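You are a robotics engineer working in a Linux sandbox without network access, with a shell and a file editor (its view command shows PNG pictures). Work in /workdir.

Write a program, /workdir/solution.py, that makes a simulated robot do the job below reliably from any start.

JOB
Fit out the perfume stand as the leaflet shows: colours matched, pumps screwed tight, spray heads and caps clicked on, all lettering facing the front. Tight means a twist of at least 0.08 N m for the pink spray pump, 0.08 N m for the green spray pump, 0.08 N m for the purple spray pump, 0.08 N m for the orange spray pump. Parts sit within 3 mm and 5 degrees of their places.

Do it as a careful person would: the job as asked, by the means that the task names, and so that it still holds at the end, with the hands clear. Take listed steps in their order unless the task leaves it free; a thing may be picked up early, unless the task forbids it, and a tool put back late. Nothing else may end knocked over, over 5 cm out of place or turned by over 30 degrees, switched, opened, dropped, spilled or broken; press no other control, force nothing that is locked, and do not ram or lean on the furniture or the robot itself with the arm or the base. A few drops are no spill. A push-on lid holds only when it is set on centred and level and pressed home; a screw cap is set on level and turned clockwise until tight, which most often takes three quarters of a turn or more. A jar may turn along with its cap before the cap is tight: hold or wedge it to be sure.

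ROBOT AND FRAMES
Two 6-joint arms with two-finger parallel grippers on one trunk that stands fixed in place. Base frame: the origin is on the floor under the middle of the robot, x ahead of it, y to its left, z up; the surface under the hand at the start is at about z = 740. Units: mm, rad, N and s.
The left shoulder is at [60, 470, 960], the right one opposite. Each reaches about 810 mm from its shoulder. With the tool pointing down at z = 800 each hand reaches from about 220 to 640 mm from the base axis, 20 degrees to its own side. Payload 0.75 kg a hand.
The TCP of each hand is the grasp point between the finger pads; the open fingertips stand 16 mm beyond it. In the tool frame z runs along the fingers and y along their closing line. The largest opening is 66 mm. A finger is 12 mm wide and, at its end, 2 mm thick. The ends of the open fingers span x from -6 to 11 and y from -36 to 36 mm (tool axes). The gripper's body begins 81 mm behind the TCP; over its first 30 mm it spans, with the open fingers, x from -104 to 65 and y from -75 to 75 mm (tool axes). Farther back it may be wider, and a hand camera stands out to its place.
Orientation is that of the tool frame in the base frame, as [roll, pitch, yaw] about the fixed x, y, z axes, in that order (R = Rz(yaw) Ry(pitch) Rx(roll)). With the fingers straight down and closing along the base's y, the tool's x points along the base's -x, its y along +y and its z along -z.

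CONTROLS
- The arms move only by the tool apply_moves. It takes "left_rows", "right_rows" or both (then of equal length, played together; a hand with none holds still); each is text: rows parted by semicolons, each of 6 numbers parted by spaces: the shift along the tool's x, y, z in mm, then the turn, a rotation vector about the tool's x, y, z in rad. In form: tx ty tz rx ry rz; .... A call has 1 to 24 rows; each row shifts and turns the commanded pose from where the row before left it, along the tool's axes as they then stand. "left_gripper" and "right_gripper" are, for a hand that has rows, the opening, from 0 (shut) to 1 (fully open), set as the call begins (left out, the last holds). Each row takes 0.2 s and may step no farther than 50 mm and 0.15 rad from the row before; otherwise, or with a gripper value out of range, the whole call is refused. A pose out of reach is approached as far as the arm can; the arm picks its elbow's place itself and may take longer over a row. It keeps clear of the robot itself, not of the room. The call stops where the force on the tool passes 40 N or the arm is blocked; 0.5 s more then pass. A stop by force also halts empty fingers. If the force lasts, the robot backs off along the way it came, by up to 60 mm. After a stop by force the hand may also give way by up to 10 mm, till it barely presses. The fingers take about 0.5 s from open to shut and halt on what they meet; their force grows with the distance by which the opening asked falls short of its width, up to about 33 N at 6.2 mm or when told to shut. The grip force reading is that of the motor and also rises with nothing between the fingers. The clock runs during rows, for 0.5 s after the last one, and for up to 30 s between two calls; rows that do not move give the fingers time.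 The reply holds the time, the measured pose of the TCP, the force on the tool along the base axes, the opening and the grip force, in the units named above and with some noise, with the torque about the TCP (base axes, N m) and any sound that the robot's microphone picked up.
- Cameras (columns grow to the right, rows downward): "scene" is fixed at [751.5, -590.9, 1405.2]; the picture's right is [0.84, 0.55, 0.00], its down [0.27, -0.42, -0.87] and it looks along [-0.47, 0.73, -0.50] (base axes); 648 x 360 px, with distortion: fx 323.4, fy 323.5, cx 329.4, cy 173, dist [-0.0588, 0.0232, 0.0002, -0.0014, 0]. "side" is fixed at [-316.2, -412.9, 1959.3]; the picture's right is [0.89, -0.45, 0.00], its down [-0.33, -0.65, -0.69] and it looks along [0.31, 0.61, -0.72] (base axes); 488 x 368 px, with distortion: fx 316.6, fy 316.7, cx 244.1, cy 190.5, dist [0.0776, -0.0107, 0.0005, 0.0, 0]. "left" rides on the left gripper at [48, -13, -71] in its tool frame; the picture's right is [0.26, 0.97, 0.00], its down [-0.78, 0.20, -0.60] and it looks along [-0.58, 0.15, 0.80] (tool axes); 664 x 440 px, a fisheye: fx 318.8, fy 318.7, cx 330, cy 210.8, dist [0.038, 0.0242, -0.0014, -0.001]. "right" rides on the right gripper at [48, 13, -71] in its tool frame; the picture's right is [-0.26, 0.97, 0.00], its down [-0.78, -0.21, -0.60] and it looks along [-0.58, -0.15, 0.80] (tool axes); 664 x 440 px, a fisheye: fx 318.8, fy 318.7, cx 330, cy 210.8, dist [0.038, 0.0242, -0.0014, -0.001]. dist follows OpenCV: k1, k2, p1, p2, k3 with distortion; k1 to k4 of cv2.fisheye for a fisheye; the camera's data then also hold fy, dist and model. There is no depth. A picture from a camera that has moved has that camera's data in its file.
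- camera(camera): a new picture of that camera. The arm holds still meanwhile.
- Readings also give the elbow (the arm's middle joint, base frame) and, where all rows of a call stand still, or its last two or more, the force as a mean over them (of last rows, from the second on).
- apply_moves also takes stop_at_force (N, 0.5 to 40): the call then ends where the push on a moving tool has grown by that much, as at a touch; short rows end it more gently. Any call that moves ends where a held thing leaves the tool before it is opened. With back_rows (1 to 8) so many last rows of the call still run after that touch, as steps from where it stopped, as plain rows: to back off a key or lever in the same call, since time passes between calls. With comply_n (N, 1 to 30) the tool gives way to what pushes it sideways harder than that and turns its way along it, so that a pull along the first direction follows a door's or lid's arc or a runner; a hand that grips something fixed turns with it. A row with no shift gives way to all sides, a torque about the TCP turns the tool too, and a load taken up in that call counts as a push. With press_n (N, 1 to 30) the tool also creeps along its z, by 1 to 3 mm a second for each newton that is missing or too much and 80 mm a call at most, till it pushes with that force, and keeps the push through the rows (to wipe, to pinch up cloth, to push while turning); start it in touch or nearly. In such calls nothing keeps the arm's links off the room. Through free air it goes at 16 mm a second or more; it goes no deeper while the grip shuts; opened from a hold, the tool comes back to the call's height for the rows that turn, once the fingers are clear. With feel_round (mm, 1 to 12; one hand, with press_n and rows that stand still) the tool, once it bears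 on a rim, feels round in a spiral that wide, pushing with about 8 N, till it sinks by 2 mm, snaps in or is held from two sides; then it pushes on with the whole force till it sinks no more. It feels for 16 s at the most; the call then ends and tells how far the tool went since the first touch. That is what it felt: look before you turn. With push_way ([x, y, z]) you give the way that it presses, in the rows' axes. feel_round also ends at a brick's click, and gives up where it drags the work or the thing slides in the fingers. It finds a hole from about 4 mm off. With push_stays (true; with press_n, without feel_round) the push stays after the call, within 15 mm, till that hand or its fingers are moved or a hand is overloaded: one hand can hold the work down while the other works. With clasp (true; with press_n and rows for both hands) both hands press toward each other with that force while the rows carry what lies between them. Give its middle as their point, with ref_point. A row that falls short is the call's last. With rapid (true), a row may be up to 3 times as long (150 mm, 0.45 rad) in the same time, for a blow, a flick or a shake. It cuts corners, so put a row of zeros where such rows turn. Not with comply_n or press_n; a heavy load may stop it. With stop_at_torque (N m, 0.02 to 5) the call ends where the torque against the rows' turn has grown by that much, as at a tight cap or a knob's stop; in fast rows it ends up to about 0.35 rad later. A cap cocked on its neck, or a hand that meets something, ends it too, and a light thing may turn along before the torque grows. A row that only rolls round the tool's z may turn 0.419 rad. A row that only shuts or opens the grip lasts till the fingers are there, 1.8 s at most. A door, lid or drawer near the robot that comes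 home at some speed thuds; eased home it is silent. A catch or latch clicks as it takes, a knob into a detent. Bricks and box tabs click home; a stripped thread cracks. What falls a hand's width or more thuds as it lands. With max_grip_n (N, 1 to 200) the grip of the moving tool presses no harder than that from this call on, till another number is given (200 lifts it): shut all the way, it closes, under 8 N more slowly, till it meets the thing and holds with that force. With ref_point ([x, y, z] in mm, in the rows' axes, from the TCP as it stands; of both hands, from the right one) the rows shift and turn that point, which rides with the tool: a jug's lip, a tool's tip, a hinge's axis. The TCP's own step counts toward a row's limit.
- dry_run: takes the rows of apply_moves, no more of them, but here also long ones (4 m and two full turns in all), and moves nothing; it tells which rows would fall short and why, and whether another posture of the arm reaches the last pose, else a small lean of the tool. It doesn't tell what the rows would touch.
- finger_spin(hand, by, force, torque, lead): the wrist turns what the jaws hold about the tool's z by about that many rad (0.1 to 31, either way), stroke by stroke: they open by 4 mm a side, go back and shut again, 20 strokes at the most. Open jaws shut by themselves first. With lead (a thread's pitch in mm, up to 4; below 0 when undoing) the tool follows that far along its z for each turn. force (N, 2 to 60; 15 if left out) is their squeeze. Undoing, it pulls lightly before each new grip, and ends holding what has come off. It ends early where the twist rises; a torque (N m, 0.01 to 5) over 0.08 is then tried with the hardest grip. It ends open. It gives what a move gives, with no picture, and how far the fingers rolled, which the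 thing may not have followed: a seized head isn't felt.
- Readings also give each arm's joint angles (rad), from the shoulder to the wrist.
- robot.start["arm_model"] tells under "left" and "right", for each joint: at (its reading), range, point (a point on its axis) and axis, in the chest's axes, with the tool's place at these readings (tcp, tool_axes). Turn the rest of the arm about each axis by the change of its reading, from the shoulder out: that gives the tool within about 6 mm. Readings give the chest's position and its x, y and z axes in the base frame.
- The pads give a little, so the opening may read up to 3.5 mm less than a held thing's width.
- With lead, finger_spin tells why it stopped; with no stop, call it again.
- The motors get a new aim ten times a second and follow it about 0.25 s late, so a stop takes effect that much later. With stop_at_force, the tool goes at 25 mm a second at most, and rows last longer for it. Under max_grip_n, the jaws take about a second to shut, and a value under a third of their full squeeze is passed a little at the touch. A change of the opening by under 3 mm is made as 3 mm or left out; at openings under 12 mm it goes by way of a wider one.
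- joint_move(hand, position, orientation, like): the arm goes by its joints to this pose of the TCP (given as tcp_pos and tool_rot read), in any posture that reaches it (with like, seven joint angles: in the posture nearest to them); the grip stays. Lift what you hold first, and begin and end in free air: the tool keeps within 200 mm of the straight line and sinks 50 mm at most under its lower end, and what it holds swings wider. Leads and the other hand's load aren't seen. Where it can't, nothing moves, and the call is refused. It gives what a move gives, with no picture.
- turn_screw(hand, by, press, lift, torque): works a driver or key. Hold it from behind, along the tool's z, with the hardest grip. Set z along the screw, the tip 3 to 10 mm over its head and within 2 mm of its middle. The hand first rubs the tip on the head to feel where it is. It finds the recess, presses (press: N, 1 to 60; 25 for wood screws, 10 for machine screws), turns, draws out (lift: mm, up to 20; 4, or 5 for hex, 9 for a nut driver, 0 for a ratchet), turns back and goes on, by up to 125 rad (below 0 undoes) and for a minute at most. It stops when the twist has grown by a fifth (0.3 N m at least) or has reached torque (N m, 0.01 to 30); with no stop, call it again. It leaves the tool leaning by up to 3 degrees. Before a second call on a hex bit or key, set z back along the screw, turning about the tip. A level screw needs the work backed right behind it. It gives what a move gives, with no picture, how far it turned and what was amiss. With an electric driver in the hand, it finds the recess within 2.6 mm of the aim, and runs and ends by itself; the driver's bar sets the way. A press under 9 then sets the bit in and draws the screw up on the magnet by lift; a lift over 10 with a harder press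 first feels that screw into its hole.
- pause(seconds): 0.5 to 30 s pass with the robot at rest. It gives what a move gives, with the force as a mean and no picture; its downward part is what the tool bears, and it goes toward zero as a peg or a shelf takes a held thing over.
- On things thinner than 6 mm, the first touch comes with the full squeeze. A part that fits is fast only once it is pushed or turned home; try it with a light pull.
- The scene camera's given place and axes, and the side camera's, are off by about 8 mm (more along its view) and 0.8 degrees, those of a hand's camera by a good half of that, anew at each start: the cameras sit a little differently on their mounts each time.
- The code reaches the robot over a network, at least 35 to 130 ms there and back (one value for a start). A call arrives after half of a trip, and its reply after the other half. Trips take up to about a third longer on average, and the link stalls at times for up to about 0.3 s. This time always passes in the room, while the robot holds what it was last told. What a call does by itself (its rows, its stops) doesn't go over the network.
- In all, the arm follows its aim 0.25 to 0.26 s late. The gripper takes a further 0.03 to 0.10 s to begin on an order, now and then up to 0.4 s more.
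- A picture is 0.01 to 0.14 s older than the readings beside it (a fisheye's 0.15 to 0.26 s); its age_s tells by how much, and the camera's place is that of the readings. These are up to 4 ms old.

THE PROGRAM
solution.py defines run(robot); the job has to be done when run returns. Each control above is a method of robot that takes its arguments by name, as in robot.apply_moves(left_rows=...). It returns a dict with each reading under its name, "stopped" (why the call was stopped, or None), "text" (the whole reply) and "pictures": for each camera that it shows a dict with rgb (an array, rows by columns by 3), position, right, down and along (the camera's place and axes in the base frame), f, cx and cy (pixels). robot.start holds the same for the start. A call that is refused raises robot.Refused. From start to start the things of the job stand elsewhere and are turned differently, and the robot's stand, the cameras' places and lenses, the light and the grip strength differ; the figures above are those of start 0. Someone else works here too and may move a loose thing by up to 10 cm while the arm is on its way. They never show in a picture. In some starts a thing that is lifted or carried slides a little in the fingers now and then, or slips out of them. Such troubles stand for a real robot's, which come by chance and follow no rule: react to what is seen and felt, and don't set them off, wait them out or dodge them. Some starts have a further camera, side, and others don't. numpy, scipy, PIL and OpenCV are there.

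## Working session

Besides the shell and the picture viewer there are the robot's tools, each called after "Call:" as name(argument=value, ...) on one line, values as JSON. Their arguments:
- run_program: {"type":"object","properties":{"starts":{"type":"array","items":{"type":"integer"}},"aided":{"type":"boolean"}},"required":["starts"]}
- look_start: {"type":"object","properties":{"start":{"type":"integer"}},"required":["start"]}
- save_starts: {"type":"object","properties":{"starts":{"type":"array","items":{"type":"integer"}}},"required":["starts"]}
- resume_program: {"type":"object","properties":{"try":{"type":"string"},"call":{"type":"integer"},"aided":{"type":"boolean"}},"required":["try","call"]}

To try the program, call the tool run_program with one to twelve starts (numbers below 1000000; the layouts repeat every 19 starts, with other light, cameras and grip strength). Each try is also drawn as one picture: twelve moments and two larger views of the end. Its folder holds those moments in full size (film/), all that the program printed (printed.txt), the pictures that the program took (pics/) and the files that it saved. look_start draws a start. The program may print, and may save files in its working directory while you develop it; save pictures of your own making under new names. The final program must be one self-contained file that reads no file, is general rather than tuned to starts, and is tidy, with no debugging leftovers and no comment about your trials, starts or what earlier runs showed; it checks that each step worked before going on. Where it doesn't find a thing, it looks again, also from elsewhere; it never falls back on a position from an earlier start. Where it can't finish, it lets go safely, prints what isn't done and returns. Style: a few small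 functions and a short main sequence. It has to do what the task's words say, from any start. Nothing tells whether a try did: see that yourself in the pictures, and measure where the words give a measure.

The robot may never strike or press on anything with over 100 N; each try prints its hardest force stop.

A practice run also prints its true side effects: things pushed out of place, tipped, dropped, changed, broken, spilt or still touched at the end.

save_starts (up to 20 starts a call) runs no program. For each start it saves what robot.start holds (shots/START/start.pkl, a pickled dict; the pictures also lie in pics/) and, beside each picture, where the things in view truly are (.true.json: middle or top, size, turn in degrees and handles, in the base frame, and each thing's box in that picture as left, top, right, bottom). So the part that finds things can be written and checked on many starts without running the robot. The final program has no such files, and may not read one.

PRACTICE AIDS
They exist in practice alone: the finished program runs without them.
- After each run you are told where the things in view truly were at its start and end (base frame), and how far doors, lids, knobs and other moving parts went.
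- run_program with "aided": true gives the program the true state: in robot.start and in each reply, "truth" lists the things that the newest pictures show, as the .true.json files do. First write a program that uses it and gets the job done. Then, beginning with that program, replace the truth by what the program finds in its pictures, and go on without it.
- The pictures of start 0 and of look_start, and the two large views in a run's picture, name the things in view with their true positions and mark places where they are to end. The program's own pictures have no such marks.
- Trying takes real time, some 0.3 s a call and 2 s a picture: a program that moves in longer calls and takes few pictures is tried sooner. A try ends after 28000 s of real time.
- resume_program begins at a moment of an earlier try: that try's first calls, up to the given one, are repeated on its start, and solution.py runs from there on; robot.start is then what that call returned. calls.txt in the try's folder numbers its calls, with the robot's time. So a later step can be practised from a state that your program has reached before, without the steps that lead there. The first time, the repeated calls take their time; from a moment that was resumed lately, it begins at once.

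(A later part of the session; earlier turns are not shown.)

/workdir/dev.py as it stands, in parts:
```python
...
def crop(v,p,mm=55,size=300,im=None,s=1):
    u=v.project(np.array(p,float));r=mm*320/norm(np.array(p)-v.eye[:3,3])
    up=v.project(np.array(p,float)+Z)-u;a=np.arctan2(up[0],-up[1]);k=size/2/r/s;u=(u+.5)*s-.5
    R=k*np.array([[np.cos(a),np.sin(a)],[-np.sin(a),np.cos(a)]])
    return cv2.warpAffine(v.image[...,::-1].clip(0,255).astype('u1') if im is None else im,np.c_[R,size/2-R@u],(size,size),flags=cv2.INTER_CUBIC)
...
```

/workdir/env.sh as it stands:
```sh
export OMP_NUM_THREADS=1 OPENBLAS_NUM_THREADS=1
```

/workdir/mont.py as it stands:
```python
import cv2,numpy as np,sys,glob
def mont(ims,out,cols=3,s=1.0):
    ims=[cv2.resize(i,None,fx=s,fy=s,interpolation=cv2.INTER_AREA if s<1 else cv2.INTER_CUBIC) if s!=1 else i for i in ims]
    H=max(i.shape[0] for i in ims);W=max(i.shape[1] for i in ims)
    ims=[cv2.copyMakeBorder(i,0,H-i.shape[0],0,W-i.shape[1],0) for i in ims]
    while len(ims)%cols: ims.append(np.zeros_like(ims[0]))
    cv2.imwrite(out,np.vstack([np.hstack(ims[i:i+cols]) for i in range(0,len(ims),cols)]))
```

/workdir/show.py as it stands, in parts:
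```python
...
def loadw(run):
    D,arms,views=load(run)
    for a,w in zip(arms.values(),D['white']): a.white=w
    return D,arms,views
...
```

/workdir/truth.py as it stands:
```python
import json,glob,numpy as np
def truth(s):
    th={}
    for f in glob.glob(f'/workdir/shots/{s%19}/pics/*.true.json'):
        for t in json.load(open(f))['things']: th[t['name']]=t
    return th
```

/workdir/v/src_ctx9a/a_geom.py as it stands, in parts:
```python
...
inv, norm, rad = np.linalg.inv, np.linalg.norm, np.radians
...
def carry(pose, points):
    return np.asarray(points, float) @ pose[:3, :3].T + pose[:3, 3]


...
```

```bash
cd /workdir && cat src/j_work.py src/k_main.py; cat exp/log.py exp/lim.py build.sh
```

```text
# ---------------------------------------------------------------- carrying parts to their places

# A place: poses that are all the same to a part; how far above them it meets an opening and how far above them that
# guides it; and the forces that push it home. More than one force means that it has to click.
Place = collections.namedtuple('Place', 'poses entry guided forces')
SEATS = {'bottle': (-20, 20, 20, [3]), 'pump': (63, 55, 18, [2]), 'head': (77.7, 6.5, 6.5, [9, 14, 19]),
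         'cap': (59.9, 32, 13, [9, 14, 19]), 'plate': (-9, 27.7, 0, [3])}
THREAD, PITCH, TIGHT = 3 * np.pi, 3.2, 0.15
PLATE_TIP = rad(11)
BRUSH = 9.0  # The slot lies so near the caps that the usual margin round the hand has to be given up there.


def spun(part, pose):
    """The poses that differ from this one only by a turn that does not matter."""
    if part.kind not in ROUND:
        return [pose]
    if abs(pose[2, 2]) > 0.97:
        return [pose @ frame(rad(spin) * Z) for spin in range(0, 360, 15)]
    return [pose @ frame((np.arctan2(-pose[2, 0], pose[2, 1]) + roll) * Z) for roll in rad([0, -10, 10])]


def tipping(side):
    """The name plate goes in corner first. It is held near its upper end, and pivots there until it is level."""
    pivot = shift(side * PLATE_ASIDE, 0, HANDLES['plate'][0].height)
    return pivot @ frame(-side * PLATE_TIP * Y) @ inv(pivot)


def place_at(part, pose, *way):
    return Place([pose @ tipping(side) for side in (1, -1)] if part.kind == 'plate' else spun(part, pose), *way)


def seat_of(bench, part):
    """Where a part belongs: in the stand, or on the bottle of its colour."""
    height, *way = SEATS[part.kind]
    if part.kind in ROUND:
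        base = bench.parts['bottle', part.colour].pose
    else:
        base = bench.stand @ shift(*(SLOT if part.kind == 'plate' else POCKETS[COLOURS.index(part.colour)]))
    return place_at(part, base @ shift(z=height), *way)


def rests_for(bench, part, room):
    """Places to set a part down in between: on the bare table, or in the rack."""
    if part.kind == 'plate':
        return [place_at(part, pose, *SEATS['plate'][1:]) for pose in bench.holder]
    yaws, middle = rad(np.arange(0, 360, 30)), part.body.mean(0) * Z
    standing = [frame(yaw * Z) for yaw in {'bottle': yaws, 'pump': []}.get(part.kind, [0])]
    side_up = np.round(np.arctan2(part.pose[2, 0], part.pose[2, 1]) / (np.pi / 2)) * np.pi / 2
    lying = [frame(yaw * Z) @ frame(rad(100.5 if part.kind == 'pump' else 90) * X) @ frame(side_up * Z) for yaw in yaws
             if part.kind == 'pump' or part.pose[2, 2] < 0.5]
    poses = [shift(*spot - carry(turn, middle) * [1, 1, 0] - carry(turn, part.corners)[:, 2].min() * Z) @ turn
             for spot in bench.bare for turn in standing + lying]
    rests = [place_at(part, pose, 0, 0, [2]) for pose in poses
             if room.gap(room.wide, shift(z=TRAY_TOP + 8), carry(pose, part.corners[::3]) * [1, 1, 0]) > 0]
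    holes = [hole for hole in bench.holes if part.kind == 'pump' and room.gap(room.tight, shift(*hole), 5 * RING) > -5
             and (part is bench.held or norm(hole - part.pose[:3, 3]) > 15)]
    return rests + [place_at(part, shift(*hole), 48, 11, [2]) for hole in holes]


def place_costs(arms, part, handle, grasps, place, room):
    """For each arm and grasp, the cost at each of a place's poses."""
    poses, opening = np.array(place.poses), handle.width + 2 * handle.spare
    level = carry(poses[0], part.body)[:, 2].min() + 0.3
    tools = (poses[None] @ grasps[:, None]).reshape(-1, 4, 4)
    return hand_costs(arms, tools, room, opening, level, max(place.entry + 25, 50)).reshape(len(arms), len(grasps), -1)


def plan(bench, part):
    """The arm, the grasp and the place for the next move of a part. After mishaps, chance helps to choose others."""
    handles, back = HANDLES[part.kind], BRUSH * bench.stand[:3, 1] * (part.kind == 'plate')
    room = Room(bench.floor, bench.furniture() + [solid + back for solid in bench.solids(part)])
    grasps, extras = map(np.array, zip(*(grasps_of(part.kind, handle) for handle in handles)))
    extras = extras[:, None] + np.random.default_rng(part.moves).uniform(0, 0.6 * min(part.mishaps, 3), (2, extras.shape[1]))

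    def costs(place):
        return np.array([place_costs(bench.arms, part, *way, place, room) for way in zip(handles, grasps)])

    start = Place(spun(part, part.pose), 48 * (part.kind == 'pump' and part.pose[2, 2] > 0.9), 0, [])
    index, goal = first_leg(lambda place: (costs(place).min(-1) + extras / 2).ravel(),
                            start, seat_of(bench, part), rests_for(bench, part, room))
    if goal is None:
        lose(part, 'cannot be carried to its place')
    i, j, k = np.unravel_index(index, extras.shape)
    part.pose, pose = (place.poses[costs(place)[i, j, k].argmin()] for place in (start, goal))
    part.handle = handles[i]
    return bench.arms[j], grasps[i, k], goal._replace(poses=[pose])


def reach_round(bench, arm, tool, handle):
    """Lowers the open fingers round a part."""
    opening = handle.width + 2 * handle.spare
    bench.move(arm, shift(z=bench.clearance(tool, max(opening, arm.opening), 20)) @ tool, opening, rest=1)
    for _ in range(4):
        miss = arm.descend(tool, handle.depth * Z, 1.3)
        if norm(miss[:2]) < 2.5 and abs(miss[2]) < 2.2:
            return
        if miss[2] > 7.5:
            break
        bench.rise(arm, 30)
    raise Blocked('the %s hand did not get to its place' % arm.side)


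def squeeze(arm, part, force):
    arm.grip(0, 6, max_grip_n=force)
    note('grip', arm.opening, arm.reply[arm.side + '_gripper_force'])
    if not -2.5 < arm.opening - part.handle.width < 1.5:
        raise Trouble('the fingers did not close well on the ' + part.name)


def pick(bench, arm, part, grasp):
    """Takes a part and lifts it clear."""
    views = bench.look_along(arm, part.pose @ grasp, carry(part.pose, part.body))
    locate(bench, part, views)
    if turn_right_way(views, part, bench.solids(part)) or any(p.pose is None and not p.searches for p in bench.parts.values()):
        raise Trouble('things are not as they seemed')
    reach_round(bench, arm, part.pose @ grasp, part.handle)
    squeeze(arm, part, part.handle.force)
    off = inv(arm.tool()) @ part.pose @ grasp
    bench.held, bench.hold = part, frame(turn_of(off) * Y, off[:3, 3] * [1, 0, 1]) @ inv(grasp)
    bench.rise(arm)


def let_go(bench, arm):
    part = bench.held
    arm.relax()
    bench.held, part.pose = None, part.pose if part.fitted else arm.tool() @ bench.hold
    part.last, part.inspected = part.middle(), False
    arm.grip(part.handle.width + (3.6 if part.kind == 'plate' else 2 * part.handle.spare))
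    bench.rise(arm, 45)


def lower(bench, arm, place):
    """Lowers the held part into a place and pushes it home. Gives its pose there, or None."""
    part, pose = bench.held, place.poses[0]
    for _ in range(2):
        tool = shift(z=place.entry + 2) @ pose @ inv(bench.hold)
        bench.move(arm, shift(z=max(bench.clearance(tool, arm.opening, 0) - 10, 25)) @ tool, rest=1)
        if measure_hold(bench, [bench.picture(arm)]) < 3:
            break
    heights, tool = carry(pose, part.corners)[:, 2], pose @ inv(bench.hold)
    tip = carry(bench.hold, part.corners[heights < heights.min() + 0.5].mean(0))
    miss = arm.descend(shift(z=place.entry + 2) @ tool, tip, 1 if place.entry else 3)
    if miss[2] > 7.5 or place.entry and norm(miss[:2]) > 2.5:
        return None
    return slot_in(bench, arm, place) if part.kind == 'plate' else press_in(bench, arm, place, tip)


def press_in(bench, arm, place, tip):
    """Goes straight on down. A pump that is nearly home is never drawn back, as it would take its bottle along."""
    pose, clicks, snaps = place.poses[0], len(place.forces) > 1, arm.snaps
    tool, last, home = pose @ inv(bench.hold), 4.5 if clicks else 2, 16 if bench.held.kind == 'pump' else 3
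    for height in np.r_[np.arange(place.entry - 5, last + 3, -12), last] if place.entry else []:
        point = tip if height > place.guided else bench.hold[:3, 3]
        spot = carry(tool if height > place.guided - 6 else arm.tool(), point)
        short = arm.glide(point, np.r_[spot[:2], carry(tool, point)[2] + height])[2]
        if arm.snaps == snaps and short > (4.5 if clicks else 3) and height + short > home:
            return None
    for force in place.forces:
        left = arm.push(tool[2, 3], force)
        if arm.snaps > snaps or not clicks and left < home:
            return pose


def slot_in(bench, arm, place):
    """Wags the name plate's low corner down into the slot, feels that it is in, and levels the plate against the slot's end."""
    pose, side = place.poses[0], np.sign(place.poses[0][2, 0])
    tool, grip, ahead = pose @ inv(bench.hold), bench.held.handle.depth * Z, -side * unit(pose[:3, 0] * [1, 1, 0])
    path = arm.straight(shift(*(place.entry - 13) * Z + ahead) @ tool, 1)
    path[:, 5] += 0.016 * np.arcsin(np.sin(np.linspace(0, 4 * np.pi, len(path) + 1)[1:]))
    arm.follow(path)
    note('wagged', carry(arm.tool(), grip) - carry(tool, grip))
    twists = [arm.roll(angle, 0.025) for angle in (0.04, -0.08, 0.04)]
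    note('twists', twists)
    if twists[0] - twists[1] < 0.17:
        pivot, sunk = shift(*grip), max(place.entry - arm.tool()[2, 3] + tool[2, 3], 0)
        bench.hold = pivot @ frame(side * sunk / (60 + PLATE_ASIDE) * bench.hold[:3, 1]) @ inv(pivot) @ bench.hold
        return None
    for height, press in ((11, 5), (3, 4)):
        arm.glide(grip, carry(tool, grip) + height * Z + press * ahead)
    arm.push(tool[2, 3], place.forces[0])
    bench.hold = inv(arm.tool()) @ pose @ inv(tipping(side))
    return arm.tool() @ bench.hold


def seat(bench, arm, place):
    """Puts the held part into its seat, measuring the two afresh before each attempt."""
    part = bench.held
    for attempt in range(8):
        before = seat_of(bench, part).poses[0]
        views = bench.look_along(arm, shift(z=0.3 * place.entry) @ place.poses[0] @ inv(bench.hold))
        measure_hold(bench, views)
        steady = measure_stand(bench, views)
        if steady and part.kind in ROUND:
            confirm_stack(bench, arm, views, part.colour)
        place = place._replace(poses=[seat_of(bench, part).poses[0] @ inv(before) @ place.poses[0]])
        if not steady:
            continue
        nudge = 0.35 * np.sqrt(attempt) * (attempt > 1) * frame(2.4 * attempt * Z)[:3, 0]
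        pose = lower(bench, arm, place._replace(poses=[shift(*nudge) @ place.poses[0]]))
        if pose is not None:
            part.pose, part.fitted, part.turned, part.tight = shift(*-nudge) @ pose, True, 0.0, False
            return let_go(bench, arm)
        arm.relax()
        bench.rise(arm)
    raise Trouble('the %s does not go into its seat' % part.name)


def set_down(bench, arm, place):
    """Sets the held part down at a rest."""
    if lower(bench, arm, place) is None and (place.entry or arm.tool()[2, 3] > (place.poses[0] @ inv(bench.hold))[2, 3] + 8):
        raise Trouble('the %s does not go into its rest' % bench.held.name)
    let_go(bench, arm)


def transfer(bench, part):
    """Carries a part to its seat, or to a rest from which it gets there more easily."""
    inspect(bench, part)
    arm, grasp, place = plan(bench, part)
    final = any(np.allclose(place.poses[0], pose) for pose in seat_of(bench, part).poses)
    note('TRANSFER', part.name, arm.side, 'lean', np.degrees(np.arccos(-np.array([(p @ grasp)[2, 2] for p in (part.pose, place.poses[0])]).clip(-1, 1))), final, place.poses[0][:3, 3])
    pick(bench, arm, part, grasp)
    (seat if final else set_down)(bench, arm, place)
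    if final:
        check_seat(bench, arm, part)


def upright_grasp(bench, pump):
    """The arm and the tool pose that are most in line with a pump, with the wrist wound back."""
    spot = carry(pump.pose, pump.handle.height * Z)
    for lean in range(15):
        for arm in sorted(bench.arms, key=lambda arm: norm(arm.shoulder - spot) - 100 * (arm in bench.out)):
            joints = arm.solve(leaning(arm, spot, lean) @ down() @ shift(z=-pump.handle.depth))
            tool = arm.tool(np.r_[joints[:5], -2.7])
            if not np.isnan(joints).any() and arm.reaches(tool, 0.1) and arm.reaches(shift(z=45) @ tool):
                note('SCREW', pump.name, arm.side, lean)
                return arm, tool
    raise Trouble('no hand can turn the ' + pump.name)


def screw(bench, pump):
    """Turns a pump clockwise, stroke by stroke, until the fingers slip on it at their hardest grip."""
    arm, tool = upright_grasp(bench, pump)
    before = pump.pose
    views = bench.look_along(arm, tool @ frame(2.7 * Z))
    if not measure_stand(bench, views):
        raise Trouble('the stand has been moved')
    confirm_stack(bench, arm, views, pump.colour)
    tool = shift(*(pump.pose - before)[:3, 3]) @ tool @ shift(-PAD * (THREAD < pump.turned < THREAD + 1.5))
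    reach_round(bench, arm, tool, pump.handle)
    while True:
        angle = min(THREAD + 0.55 - pump.turned if pump.turned < THREAD else 0.7 * (pump.turned - THREAD), 5.3)
        sink = np.clip(THREAD - pump.turned, 0, angle) * PITCH / 2 / np.pi
        squeeze(arm, pump, 200)
        twist = arm.roll(angle, 0.23 if angle > 2 else 0.1, sink)
        pump.turned, pump.pose, tool = pump.turned + angle, shift(z=-sink) @ pump.pose, shift(z=-sink) @ tool
        note('stroke', np.degrees(pump.turned), twist, arm.opening, arm.tool()[:3, 3] - tool[:3, 3], arm.reply['text'].partition('heard')[2])
        pump.tight = pump.turned > THREAD and twist > TIGHT
        arm.grip(31)
        if pump.turned > THREAD:
            return bench.rise(arm, 45)
        arm.roll(-angle, 0.41)
        if norm(arm.tool()[:3, 3] - tool[:3, 3]) > 1.5:
            bench.rise(arm)
            reach_round(bench, arm, tool, pump.handle)


def check_seat(bench, arm, part):
    """Looks at a part that has gone in without a click. A bottle with its label the wrong way counts as loose again."""
    if part.kind == 'plate':
        check_plate(bench, part)
    if part.kind == 'bottle':
        views = [bench.picture(arm)]
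        if not measure_stack(bench, views, part.colour):
            views = bench.look_along(arm, shift(z=-30) @ arm.tool())
            measure_stand(bench, views)
            confirm_stack(bench, arm, views, part.colour)
        turn_right_way(views, part, bench.solids(part))
        inspect(bench, part)
        part.fitted = part.pose[:3, 1] @ bench.stand[:3, 1] > 0.9


def recover(bench):
    """Frees the hand after a mishap: what it still holds is set down, and it rises clear."""
    for arm in list(bench.out) if bench.upsets else []:
        part = bench.held
        if part and arm.opening < part.handle.width / 2:
            part.pose, part.last, bench.held = None, arm.tool()[:3, 3], None
        if bench.held is None:
            arm.grip(min(arm.opening + 10, OPEN))
        arm.relax()
        bench.rise(arm, 30)
        if bench.held:
            room, grasp, chance = bench.room(), inv(bench.hold)[None], np.random.default_rng(bench.upsets)
            options = [(cost + norm(pose[:3, 3] - arm.tool()[:3, 3]) / 200 + (bench.upsets - 1) * chance.uniform(), place._replace(poses=[pose]))
                       for place in rests_for(bench, part, room)
                       for pose, cost in zip(place.poses, place_costs([arm], part, part.handle, grasp, place, room)[0, 0]) if cost < np.inf]
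            if not options:
                raise Trouble('there is no place to set the %s down' % part.name)
            set_down(bench, arm, min(options, key=lambda option: option[0])[1])
    bench.upsets = 0


# ---------------------------------------------------------------- the job

STEPS = ('bottle', 'pump', 'head', 'cap', 'plate')


def next_part(bench):
    """The part to work on, in the leaflet's order. One that gives trouble waits for the others of its kind."""
    due = [part for part in bench.parts.values() if not part.done() and part.mishaps < 8 and part.moves < 16
           and (part.kind not in ROUND or bench.parts[STEPS[STEPS.index(part.kind) - 1], part.colour].done())]
    return min(due, key=lambda part: (STEPS.index(part.kind), part.mishaps // 2), default=None)


def work_on(bench, part):
    recover(bench)
    search(bench, part)
    if part.pose is None:
        raise Trouble('the %s is not to be seen' % part.name)
    (screw if part.fitted else transfer)(bench, part)


def withdraw(bench):
    recover(bench)
    for arm in bench.arms:
        bench.park(arm)


def attempt(bench, step, *arguments):
    """Does a step, and tells whether it worked."""
    try:
        step(bench, *arguments)
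        return True
    except (Trouble, bench.arms[0].robot.Refused, ValueError) as trouble:
        note('TROUBLE', trouble, '' if isinstance(trouble, Trouble) else traceback.format_exc())
        print(trouble)
        bench.upsets += 1
        return False


def run(robot):
    bench = Bench(robot)
    surveyed = any(attempt(bench, survey) for _ in range(2))
    while surveyed and next_part(bench):
        part = next_part(bench)
        part.moves += 1
        part.mishaps += not attempt(bench, work_on, part)
    any(attempt(bench, withdraw) for _ in range(3))
    print('Not done:', ', '.join(part.name for part in bench.parts.values() if not part.done()) or 'nothing')


import pickle, traceback, time, os
np.set_printoptions(precision=2, suppress=True, linewidth=250)
DBG = []
DEV = {'views': [], 'log': [], 'calls': 0, 'time': 0, 'truth': {}, 'path': '.'}
def note(*a):
    if DBG and a[0] not in ('glide', 'lead'):
        DEV['log'].append(('DBG', list(DBG))); DBG.clear()
    DEV['log'].append((DEV['calls'], DEV['time'], len(DEV['views']), a))
    fmt = lambda x: '%.2f' % x if isinstance(x, (float, np.floating)) else '(' + ' '.join(map(fmt, x)) + ')' if isinstance(x, (tuple, list)) else str(x)
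    with open(DEV['path'] + '/trace.txt', 'a') as f: f.write('c%d t%.0f v%d ' % (DEV['calls'], DEV['time'], len(DEV['views'])) + ' '.join(map(fmt, a)) + '\n')
LIMIT = 1e9
class TimeUp(BaseException): pass
class Spy:
    def __init__(s, robot): s.robot, s.start, s.Refused = robot, robot.start, robot.Refused
    def apply_moves(s, **k):
        r = s.robot.apply_moves(**k); DEV['calls'] += 1; DEV['time'] = r['time']
        if r['time'] > LIMIT: raise TimeUp
        extra = [l for l in r['text'].split('\n') if l and not l.startswith(('time', 'left', 'right', 'chest'))]
        if extra or r['stopped']: note('TEXT', r['stopped'], ' '.join(extra))
        DEV.setdefault('moves', []).append((DEV['calls'], k, {x: v for x, v in r.items() if x not in ('pictures', 'truth')}))
        return r
    def camera(s, **k):
        r = s.robot.camera(**k); DEV['calls'] += 1
        DEV['truth'] = {**DEV['truth'], **{t['name']: t for t in r.get('truth') or []}}
        return r
_view_init = View.__init__
def _init(self, arm, picture=None):
    picture = picture or arm.robot.camera(camera=arm.side)['pictures'][arm.side]
    _view_init(self, arm, picture)
    self.index = len(DEV['views']); b = DEV['bench']
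    DEV['views'].append(dict(side=arm.side, joints=arm.joints, opening=arm.opening, errors=arm.errors.copy(), tag='survey' if b.floor > TABLE else 'work', time=DEV['time'],
        truth=DEV['truth'], stand=b.stand, hold=b.hold, held=b.held and b.held.name, poses={p.name: (p.pose, p.fitted) for p in b.parts.values()},
        picture={**picture, 'rgb': cv2.imencode('.webp', picture['rgb'], [cv2.IMWRITE_WEBP_QUALITY, 97])[1]}))
View.__init__ = _init
_bench_init = Bench.__init__
def _binit(self, robot):
    _bench_init(self, robot); DEV['bench'] = self
Bench.__init__ = _binit
def dump(robot):
    b = DEV['bench']
    D = {k: v for k, v in DEV.items() if k != 'bench'}
    D.update(start=dict(robot.start), errors=[a.errors for a in b.arms], white=[a.white for a in b.arms], fixtures=b.fixtures, bare=b.bare, holes=b.holes, holder=b.holder)
    D['log'] = [x if x[0] == 'DBG' else (*x[:3], tuple(str(y) if isinstance(y, Exception) else y for y in x[3])) for x in D['log']]
    pickle.dump(D, open(DEV['path'] + '/dev.pkl', 'wb'))
_survey = survey
def survey(bench):
    _survey(bench); DEV['stand'] = bench.stand; note('SURVEYED', len(bench.bare), 'cpu', time.process_time())
_run = run
def run(robot):
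    try: _run(Spy(robot))
    except TimeUp: note('TIME UP')
    except Exception: note('CRASH', traceback.format_exc()); raise
    finally:
        note('END', 'cpu', time.process_time(), [p.name for p in DEV['bench'].parts.values() if not p.done()]); dump(robot)
LIMIT = 1800
#!/bin/sh
# build.sh final | dev [extra files]
cd /workdir
if [ "$1" = final ]; then cat src/*.py | grep -v -E '^\s*(note\(|DBG\.)' > solution.py
else shift; cat src/*.py exp/log.py "$@" > solution.py; fi
python -m py_compile solution.py && wc -l solution.py
```

```bash
cd /workdir && . ./env.sh && cat show.py dev.py | head -120; for s in 113 96 103 105 95 98 99 101 104; do echo == $s; grep -n -A14 'TRANSFER gold plate' runs/022_start$s/trace.txt | grep -E 'TRANSFER|wagged|twists|push|plate' | cut -c1-220; done
```

```text
# show.py run part mm view... : crops round a part with its believed outline and the labels
from dev import *
PAL=np.array([(180,100,255),(0,200,0),(200,0,130),(0,128,255),(0,215,255),(140,180,210),(110,110,110),(255,255,255),(0,0,0)],'u1')
def loadw(run):
    D,arms,views=load(run)
    for a,w in zip(arms.values(),D['white']): a.white=w
    return D,arms,views
def tiles(D,views,name,mm,ids,size=300,pose=None):
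    col,kind=name.split();p=Part(kind,col);ims=[];lab=[]
    for i in ids:
        v=views[i];d=D['views'][i]
        P=pose if pose is not None else (v.arm.tool(v.joints)@d['hold'] if d['held']==name else d['poses'][name][0])
        if P is None: P=next(x['poses'][name][0] for x in D['views'][i::-1]+D['views'][i:] if x['poses'][name][0] is not None)
        p.pose=P
        im=draw(v,part_edges([v],col,p.pieces)(P,2),2)
        ims.append(crop(v,p.middle(),mm,size,im,2));cv2.putText(ims[-1],str(i),(3,14),0,.5,(0,0,255),1)
        v.labels_at(np.zeros(2));L=PAL[np.where(v.free>0,v.labels['all'],8)]
        lab.append(crop(v,p.middle(),mm,size,L))
    return np.vstack([np.hstack(ims),np.hstack(lab)])
if __name__=='__main__':
    rows=[]
    for spec in sys.argv[1:]:
        run,name,mm,ids=spec.split(':');D,arms,views=loadw(run);rows.append(tiles(D,views,name.replace('_',' '),float(mm),list(map(int,ids.split(',')))))
    W=max(r.shape[1] for r in rows)
    cv2.imwrite('v/show.png',np.vstack([np.pad(r,((0,0),(0,W-r.shape[1]),(0,0))) for r in rows]))
import pickle,glob,json,os,sys,time
from mont import mont
from truth import truth
import traceback
DBG=[]
def note(*a): pass
exec(''.join(open(f).read() for f in sorted(glob.glob('/workdir/src/*.py'))))
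np.set_printoptions(precision=2, suppress=True, linewidth=200)
class FakeRobot:
    def __init__(s,start): s.start=start
def startof(s): return pickle.load(open(f'/workdir/shots/{s}/start.pkl','rb'))
def draw(view,edges=(),s=1,gamma=1,mask=False):
    im=(255*(view.image[...,::-1]/255).clip(0,1)**gamma).astype('u1')
    im=cv2.resize(im,None,fx=s,fy=s,interpolation=cv2.INTER_CUBIC)
    if mask:
        c,_=cv2.findContours(cv2.resize(view.free,None,fx=s,fy=s).astype('u1'),cv2.RETR_LIST,cv2.CHAIN_APPROX_NONE);cv2.drawContours(im,c,-1,(255,255,0),1)
    for e in edges:
        if e.view is not view: continue
        for u,hit,fr in zip(e.found-e.offsets[:,None]*e.normals,e.hits(),e.free):
            cv2.circle(im,tuple(np.round((u+.5)*s-.5).astype(int)),1,(0,255,0) if hit else (0,0,255) if fr else (255,0,0),-1)
    return im
def load(run,errors=True):
    D=pickle.load(open(glob.glob(f'/workdir/runs/{run}/dev.pkl')[0],'rb'))
    arms={h:Arm(FakeRobot(D['start']),h) for h in ('left','right')};views=[]
    if errors and 'errors' in D:
        for a,e in zip(arms.values(),D['errors']): a.errors=e
    for i,v in enumerate(D['views']):
        a=arms[v['side']];a.joints,a.opening=v['joints'],v['opening']
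        w=View(a,{**v['picture'],'rgb':cv2.imdecode(v['picture']['rgb'],1)});w.tag=v['tag'];w.index=i;w.truth=v['truth'];views.append(w)
    return D,arms,views
def crop(v,p,mm=55,size=300,im=None,s=1):
    u=v.project(np.array(p,float));r=mm*320/norm(np.array(p)-v.eye[:3,3])
    up=v.project(np.array(p,float)+Z)-u;a=np.arctan2(up[0],-up[1]);k=size/2/r/s;u=(u+.5)*s-.5
    R=k*np.array([[np.cos(a),np.sin(a)],[-np.sin(a),np.cos(a)]])
    return cv2.warpAffine(v.image[...,::-1].clip(0,255).astype('u1') if im is None else im,np.c_[R,size/2-R@u],(size,size),flags=cv2.INTER_CUBIC)
HEIGHT={'bottle':(0,70),'pump':(-48,27),'head':(0,14),'cap':(0,39),'plate':(0,22)}
def true_pose(t):
    k=t['name'].split()[-1];lo,hi=HEIGHT[k]
    return frame(rad(t['yaw'])*Z,t['centre'])@shift(z=-(lo+hi)/2)
def prep(run):
    D,arms,views=load(run)
    for a in arms.values(): a.white=white_of([v for v in views if v.arm is a and v.tag=='survey'],D['stand'])
    return D,arms,views
== 113
458:c712 t1123 v148 TRANSFER gold plate left lean [14.96  4.  ] True [361.63 -56.09 753.22]
459-c717 t1134 v150 locate gold plate [-1.56  0.46 -1.64] [-0.01 -0.09  0.1 ] 2.17
469-c734 t1159 v153 wagged [ 3.04 -2.01 18.36]
470-c737 t1163 v153 twists (0.13 -0.12 0.11)
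== 96
422:c915 t1490 v249 TRANSFER gold plate left lean [ 0.08 11.  ] True [389.3  147.34 753.02]
423-c920 t1500 v251 locate gold plate [-0.26  0.05 -0.73] [-0.04 -0.08 -0.02] 2.19
432-c936 t1522 v254 wagged [ 0.94 -0.84 16.17]
433-c939 t1526 v254 twists (0.27 -0.10 0.09)
436-c942 t1530 v254 push 3 5.74 (1.10 -5.10 20.90) 5
== 103
466:c740 t1218 v146 TRANSFER gold plate left lean [4.99 6.  ] True [396.44  83.   752.94]
467-c745 t1229 v148 locate gold plate [ 1.05 -1.15 -0.28] [-0.01  0.09 -0.19] 2.19
476-c762 t1255 v151 wagged [ 0.97 -3.13 15.83]
477-c765 t1258 v151 twists (0.26 -0.24 0.06)
480-c768 t1262 v151 push 3 4.39 (-8.20 10.00 23.00) 3
== 105
552:c863 t1352 v170 TRANSFER gold plate left lean [4.96 6.  ] True [301.67  77.28 753.03]
553-c868 t1362 v172 locate gold plate [ 0.23  3.57 -0.16] [-0.01  0.06 -0.08] 2.01
563-c885 t1388 v175 wagged [-1.95 -2.58 16.43]
564-c888 t1392 v175 twists (0.09 -0.16 0.07)
570:c896 t1404 v176 TRANSFER gold plate left lean [0.7 6. ] True [303.16  77.83 752.52]
571-c900 t1410 v178 locate gold plate [-0.13 -0.08  2.33] [ 0.01  0.02 -0.04] 1.34
580-c916 t1432 v181 wagged [ 0.11 -1.2  16.62]
581-c919 t1436 v181 twists (0.27 -0.17 0.07)
584-c922 t1440 v181 push 3 4.58 (-3.20 6.30 26.50) 0
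587:c927 t1448 v182 TRANSFER gold plate left lean [0.7 6. ] True [303.03  77.59 752.4 ]
588-c931 t1454 v184 locate gold plate [4.82 4.04 3.15] [-0.01  0.01 -0.15] 1.57
597-c947 t1477 v187 wagged [ 1.49 -0.84 17.27]
598-c950 t1480 v187 twists (0.11 -0.19 0.07)
601-c953 t1484 v187 push 3 2.24 (1.20 6.00 12.60) 0
== 95
392:c621 t1028 v126 TRANSFER gold plate left lean [5.01 6.  ] True [420.02 107.98 753.1 ]
393-c625 t1034 v128 locate gold plate [-0.12  0.95 -0.83] [-0.02 -0.01 -0.16] 1.78
402-c641 t1059 v131 wagged [ 1.67 -2.35 16.16]
403-c644 t1062 v131 twists (0.19 -0.27 0.11)
406-c647 t1066 v131 push 3 7.19 (-4.80 6.70 27.80) 2
== 98
410:c638 t988 v132 TRANSFER gold plate left lean [5.02 6.  ] True [294.64  -0.65 753.33]
411-c643 t998 v134 locate gold plate [ 0.95 -0.93 -3.99] [ 0.   -0.01  0.19] 2.91
421-c660 t1022 v137 wagged [-0.07  1.61 13.98]
422-c663 t1025 v137 twists (0.11 -0.24 -0.03)
== 99
538:c824 t1251 v165 TRANSFER gold plate left lean [15.01  4.  ] True [292.78 -71.   753.29]
539-c829 t1262 v167 locate gold plate [-0.22  3.3   1.96] [0.01 0.   0.13] 2.09
549-c847 t1287 v170 wagged [ 0.88 -1.37 16.65]
550-c850 t1291 v170 twists (0.19 -0.26 0.00)
== 101
489:c765 t1206 v154 TRANSFER gold plate left lean [5.01 6.  ] True [317.29 -51.53 752.18]
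490-c771 t1221 v156 locate gold plate [ 0.   -2.57  1.53] [ 0.   -0.    0.08] 1.85
500-c789 t1248 v159 wagged [ 0.87 -1.51 15.81]
501-c792 t1251 v159 twists (0.16 -0.23 0.07)
== 104
638:c1003 t1516 v198 TRANSFER gold plate left lean [9.99 1.  ] True [444.2   68.76 752.93]
639-c1008 t1528 v200 locate gold plate [-0.05  0.91 -0.25] [0.02 0.07 0.02] 2.24
649-c1025 t1552 v203 wagged [-0.8  -1.74 19.25]
650-c1028 t1556 v203 twists (0.18 -0.19 0.04)
```

```bash
cd /workdir && . ./env.sh && for s in 113 96 103 105 95 98 99 101 104; do echo == $s; grep -E ' plate [0-9]|wagged|twists' runs/022_start$s/trace.txt | cut -c1-220; done; sed -n 458,480p runs/022_start113/trace.txt | cut -c1-200
```

```text
== 113
c734 t1159 v153 wagged [ 3.04 -2.01 18.36]
c737 t1163 v153 twists (0.13 -0.12 0.11)
c745 t1175 v154 plate 1 [0.55 0.62 0.51] ([ 3.18 -1.9   0.8 ] [ 4.08 -2.03  1.26] [ 2.3  -2.11  0.39]) 138 1.77
== 96
c936 t1522 v254 wagged [ 0.94 -0.84 16.17]
c939 t1526 v254 twists (0.27 -0.10 0.09)
c947 t1540 v255 plate 1 [0.6  0.63 0.62] ([ 0.84  0.27 -0.12] [ 1.2   0.91 -0.4 ] [ 0.63 -0.37 -0.23]) 164 2.38
== 103
c762 t1255 v151 wagged [ 0.97 -3.13 15.83]
c765 t1258 v151 twists (0.26 -0.24 0.06)
c773 t1270 v152 plate 1 [0.59 0.59 0.64] ([-0.56 -0.8   0.43] [-0.49 -0.05 -0.1 ] [ 0.05 -1.67 -0.14]) 156 2.25
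== 105
c885 t1388 v175 wagged [-1.95 -2.58 16.43]
c888 t1392 v175 twists (0.09 -0.16 0.07)
c896 t1404 v176 plate 1 [0.48 0.67 0.5 ] ([ 0.88 -0.92  0.36] [-0.19 -1.41  0.75] [ 1.89 -0.34  0.16]) 136 1.25
c916 t1432 v181 wagged [ 0.11 -1.2  16.62]
c919 t1436 v181 twists (0.27 -0.17 0.07)
c927 t1448 v182 plate 1 [0.46 0.69 0.53] ([ 1.71 -0.35  0.36] [-0.39 -1.55  0.85] [4.73 1.7  0.02]) 136 1.37
c947 t1477 v187 wagged [ 1.49 -0.84 17.27]
c950 t1480 v187 twists (0.11 -0.19 0.07)
c958 t1492 v188 plate 1 [0.68 0.6  0.54] ([ 0.32 -1.27  0.3 ] [ 1.03 -1.24 -0.32] [-0.06 -1.63  0.1 ]) 137 2.42
== 95
c641 t1059 v131 wagged [ 1.67 -2.35 16.16]
c644 t1062 v131 twists (0.19 -0.27 0.11)
c652 t1074 v132 plate 1 [0.74 0.61 0.62] ([-0.6  -0.87  0.36] [-0.57 -1.48  0.12] [-1.34 -0.36 -0.21]) 137 2.60
== 98
c660 t1022 v137 wagged [-0.07  1.61 13.98]
c663 t1025 v137 twists (0.11 -0.24 -0.03)
c671 t1038 v138 plate 1 [0.73 0.46 0.53] ([-0.53 -0.29 -0.26] [-0.08  0.35 -0.67] [-0.57 -1.02 -0.88]) 161 2.09
== 99
c847 t1287 v170 wagged [ 0.88 -1.37 16.65]
c850 t1291 v170 twists (0.19 -0.26 0.00)
c858 t1302 v171 plate 1 [0.61 0.59 0.54] ([ 1.03 -3.44 -0.17] [ 1.   -2.68 -0.26] [ 0.68 -3.32  0.2 ]) 156 2.12
== 101
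c789 t1248 v159 wagged [ 0.87 -1.51 15.81]
c792 t1251 v159 twists (0.16 -0.23 0.07)
c800 t1264 v160 plate 1 [0.61 0.55 0.58] ([-0.28  1.03 -0.21] [ 0.08  1.61 -0.85] [ 0.04  0.21 -0.76]) 158 2.27
== 104
c1025 t1552 v203 wagged [-0.8  -1.74 19.25]
c1028 t1556 v203 twists (0.18 -0.19 0.04)
c1036 t1567 v204 plate 1 [0.61 0.54 0.6 ] ([-0.24 -0.2  -0.45] [ 0.05  0.58 -0.78] [ 0.01 -0.83 -0.95]) 163 2.11
c712 t1123 v148 TRANSFER gold plate left lean [14.96  4.  ] True [361.63 -56.09 753.22]
c717 t1134 v150 locate gold plate [-1.56  0.46 -1.64] [-0.01 -0.09  0.1 ] 2.17
c719 t1137 v150 lead [ 1.02 -1.39 16.68]
c720 t1138 v150 glide [ -2.46   5.84 -10.69] [ 0.65  0.26 -0.24]
c721 t1139 v150 glide [-2.28 -0.1  -7.74] [ 1.12 -0.33  0.71]
c722 t1141 v150 grip 2.20 21.00
c727 t1149 v152 stand [-0.03 -0.32 -0.66] [0.   0.01 0.04] 0.82 99
c730 t1152 v153 lead [ 1.44 -0.94 16.94]
c731 t1154 v153 glide [-2.26  2.53 -9.38] [-0.24 -0.41  1.11]
c732 t1155 v153 glide [  1.69   3.25 -11.26] [ 0.04 -0.62  2.16]
c733 t1156 v153 glide [-0.07  0.76 -2.71] [-0.53  0.25 -0.9 ]
c734 t1159 v153 wagged [ 3.04 -2.01 18.36]
c737 t1163 v153 twists (0.13 -0.12 0.11)
c738 t1164 v153 glide [ 0.27  2.42 -6.73] [-1.23  0.83 -0.43]
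c739 t1165 v153 glide [ 0.73 -1.41 -7.66] [0.17 1.1  0.35]
c740 t1166 v153 push 3 -0.96 (-8.80 17.70 9.80) 0
c745 t1175 v154 plate 1 [0.55 0.62 0.51] ([ 3.18 -1.9   0.8 ] [ 4.08 -2.03  1.26] [ 2.3  -2.11  0.39]) 138 1.77
c746 t1181 v154 END cpu 64.60 ()
```

```bash
cd /workdir && . ./env.sh && cat > t55.py <<'E'
from dev import *
from show import loadw
ims=[]
for s,i in ((113,153),(96,254),(103,151),(105,175),(105,181),(105,187),(95,131),(99,170),(101,159),(104,203)):
    D,arms,views=loadw('022_start%d'%s)
    v=views[i];d=D['views'][i];P=d['poses']['gold plate'][0]
    im=crop(v,carry(P,(0,0,15)),85,640)[220:420]
    im=im.copy();cv2.putText(im,'%d:%d'%(s,i),(3,14),0,.5,(0,0,255),1);ims.append(im)
    print(s,i,carry(inv(P),v.eye[:3,3]))
cv2.imwrite('v/show.png',np.vstack([np.hstack(ims[k:k+2]) for k in range(0,10,2)]))
E
timeout 300 python t55.py
```

```text
113 153 [ -25.34 -170.08  142.78]
96 254 [ -24.78 -118.23  143.78]
103 151 [ -35.33 -115.95  142.8 ]
105 175 [ -28.62 -169.41  142.83]
105 181 [ -28.83 -169.27  143.59]
105 187 [ -30.82 -168.06  142.92]
95 131 [  29.76 -169.14  142.02]
99 170 [ -60.65 -106.56  142.44]
101 159 [  54.92 -109.28  144.02]
104 203 [  17.59 -121.5   144.57]
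```

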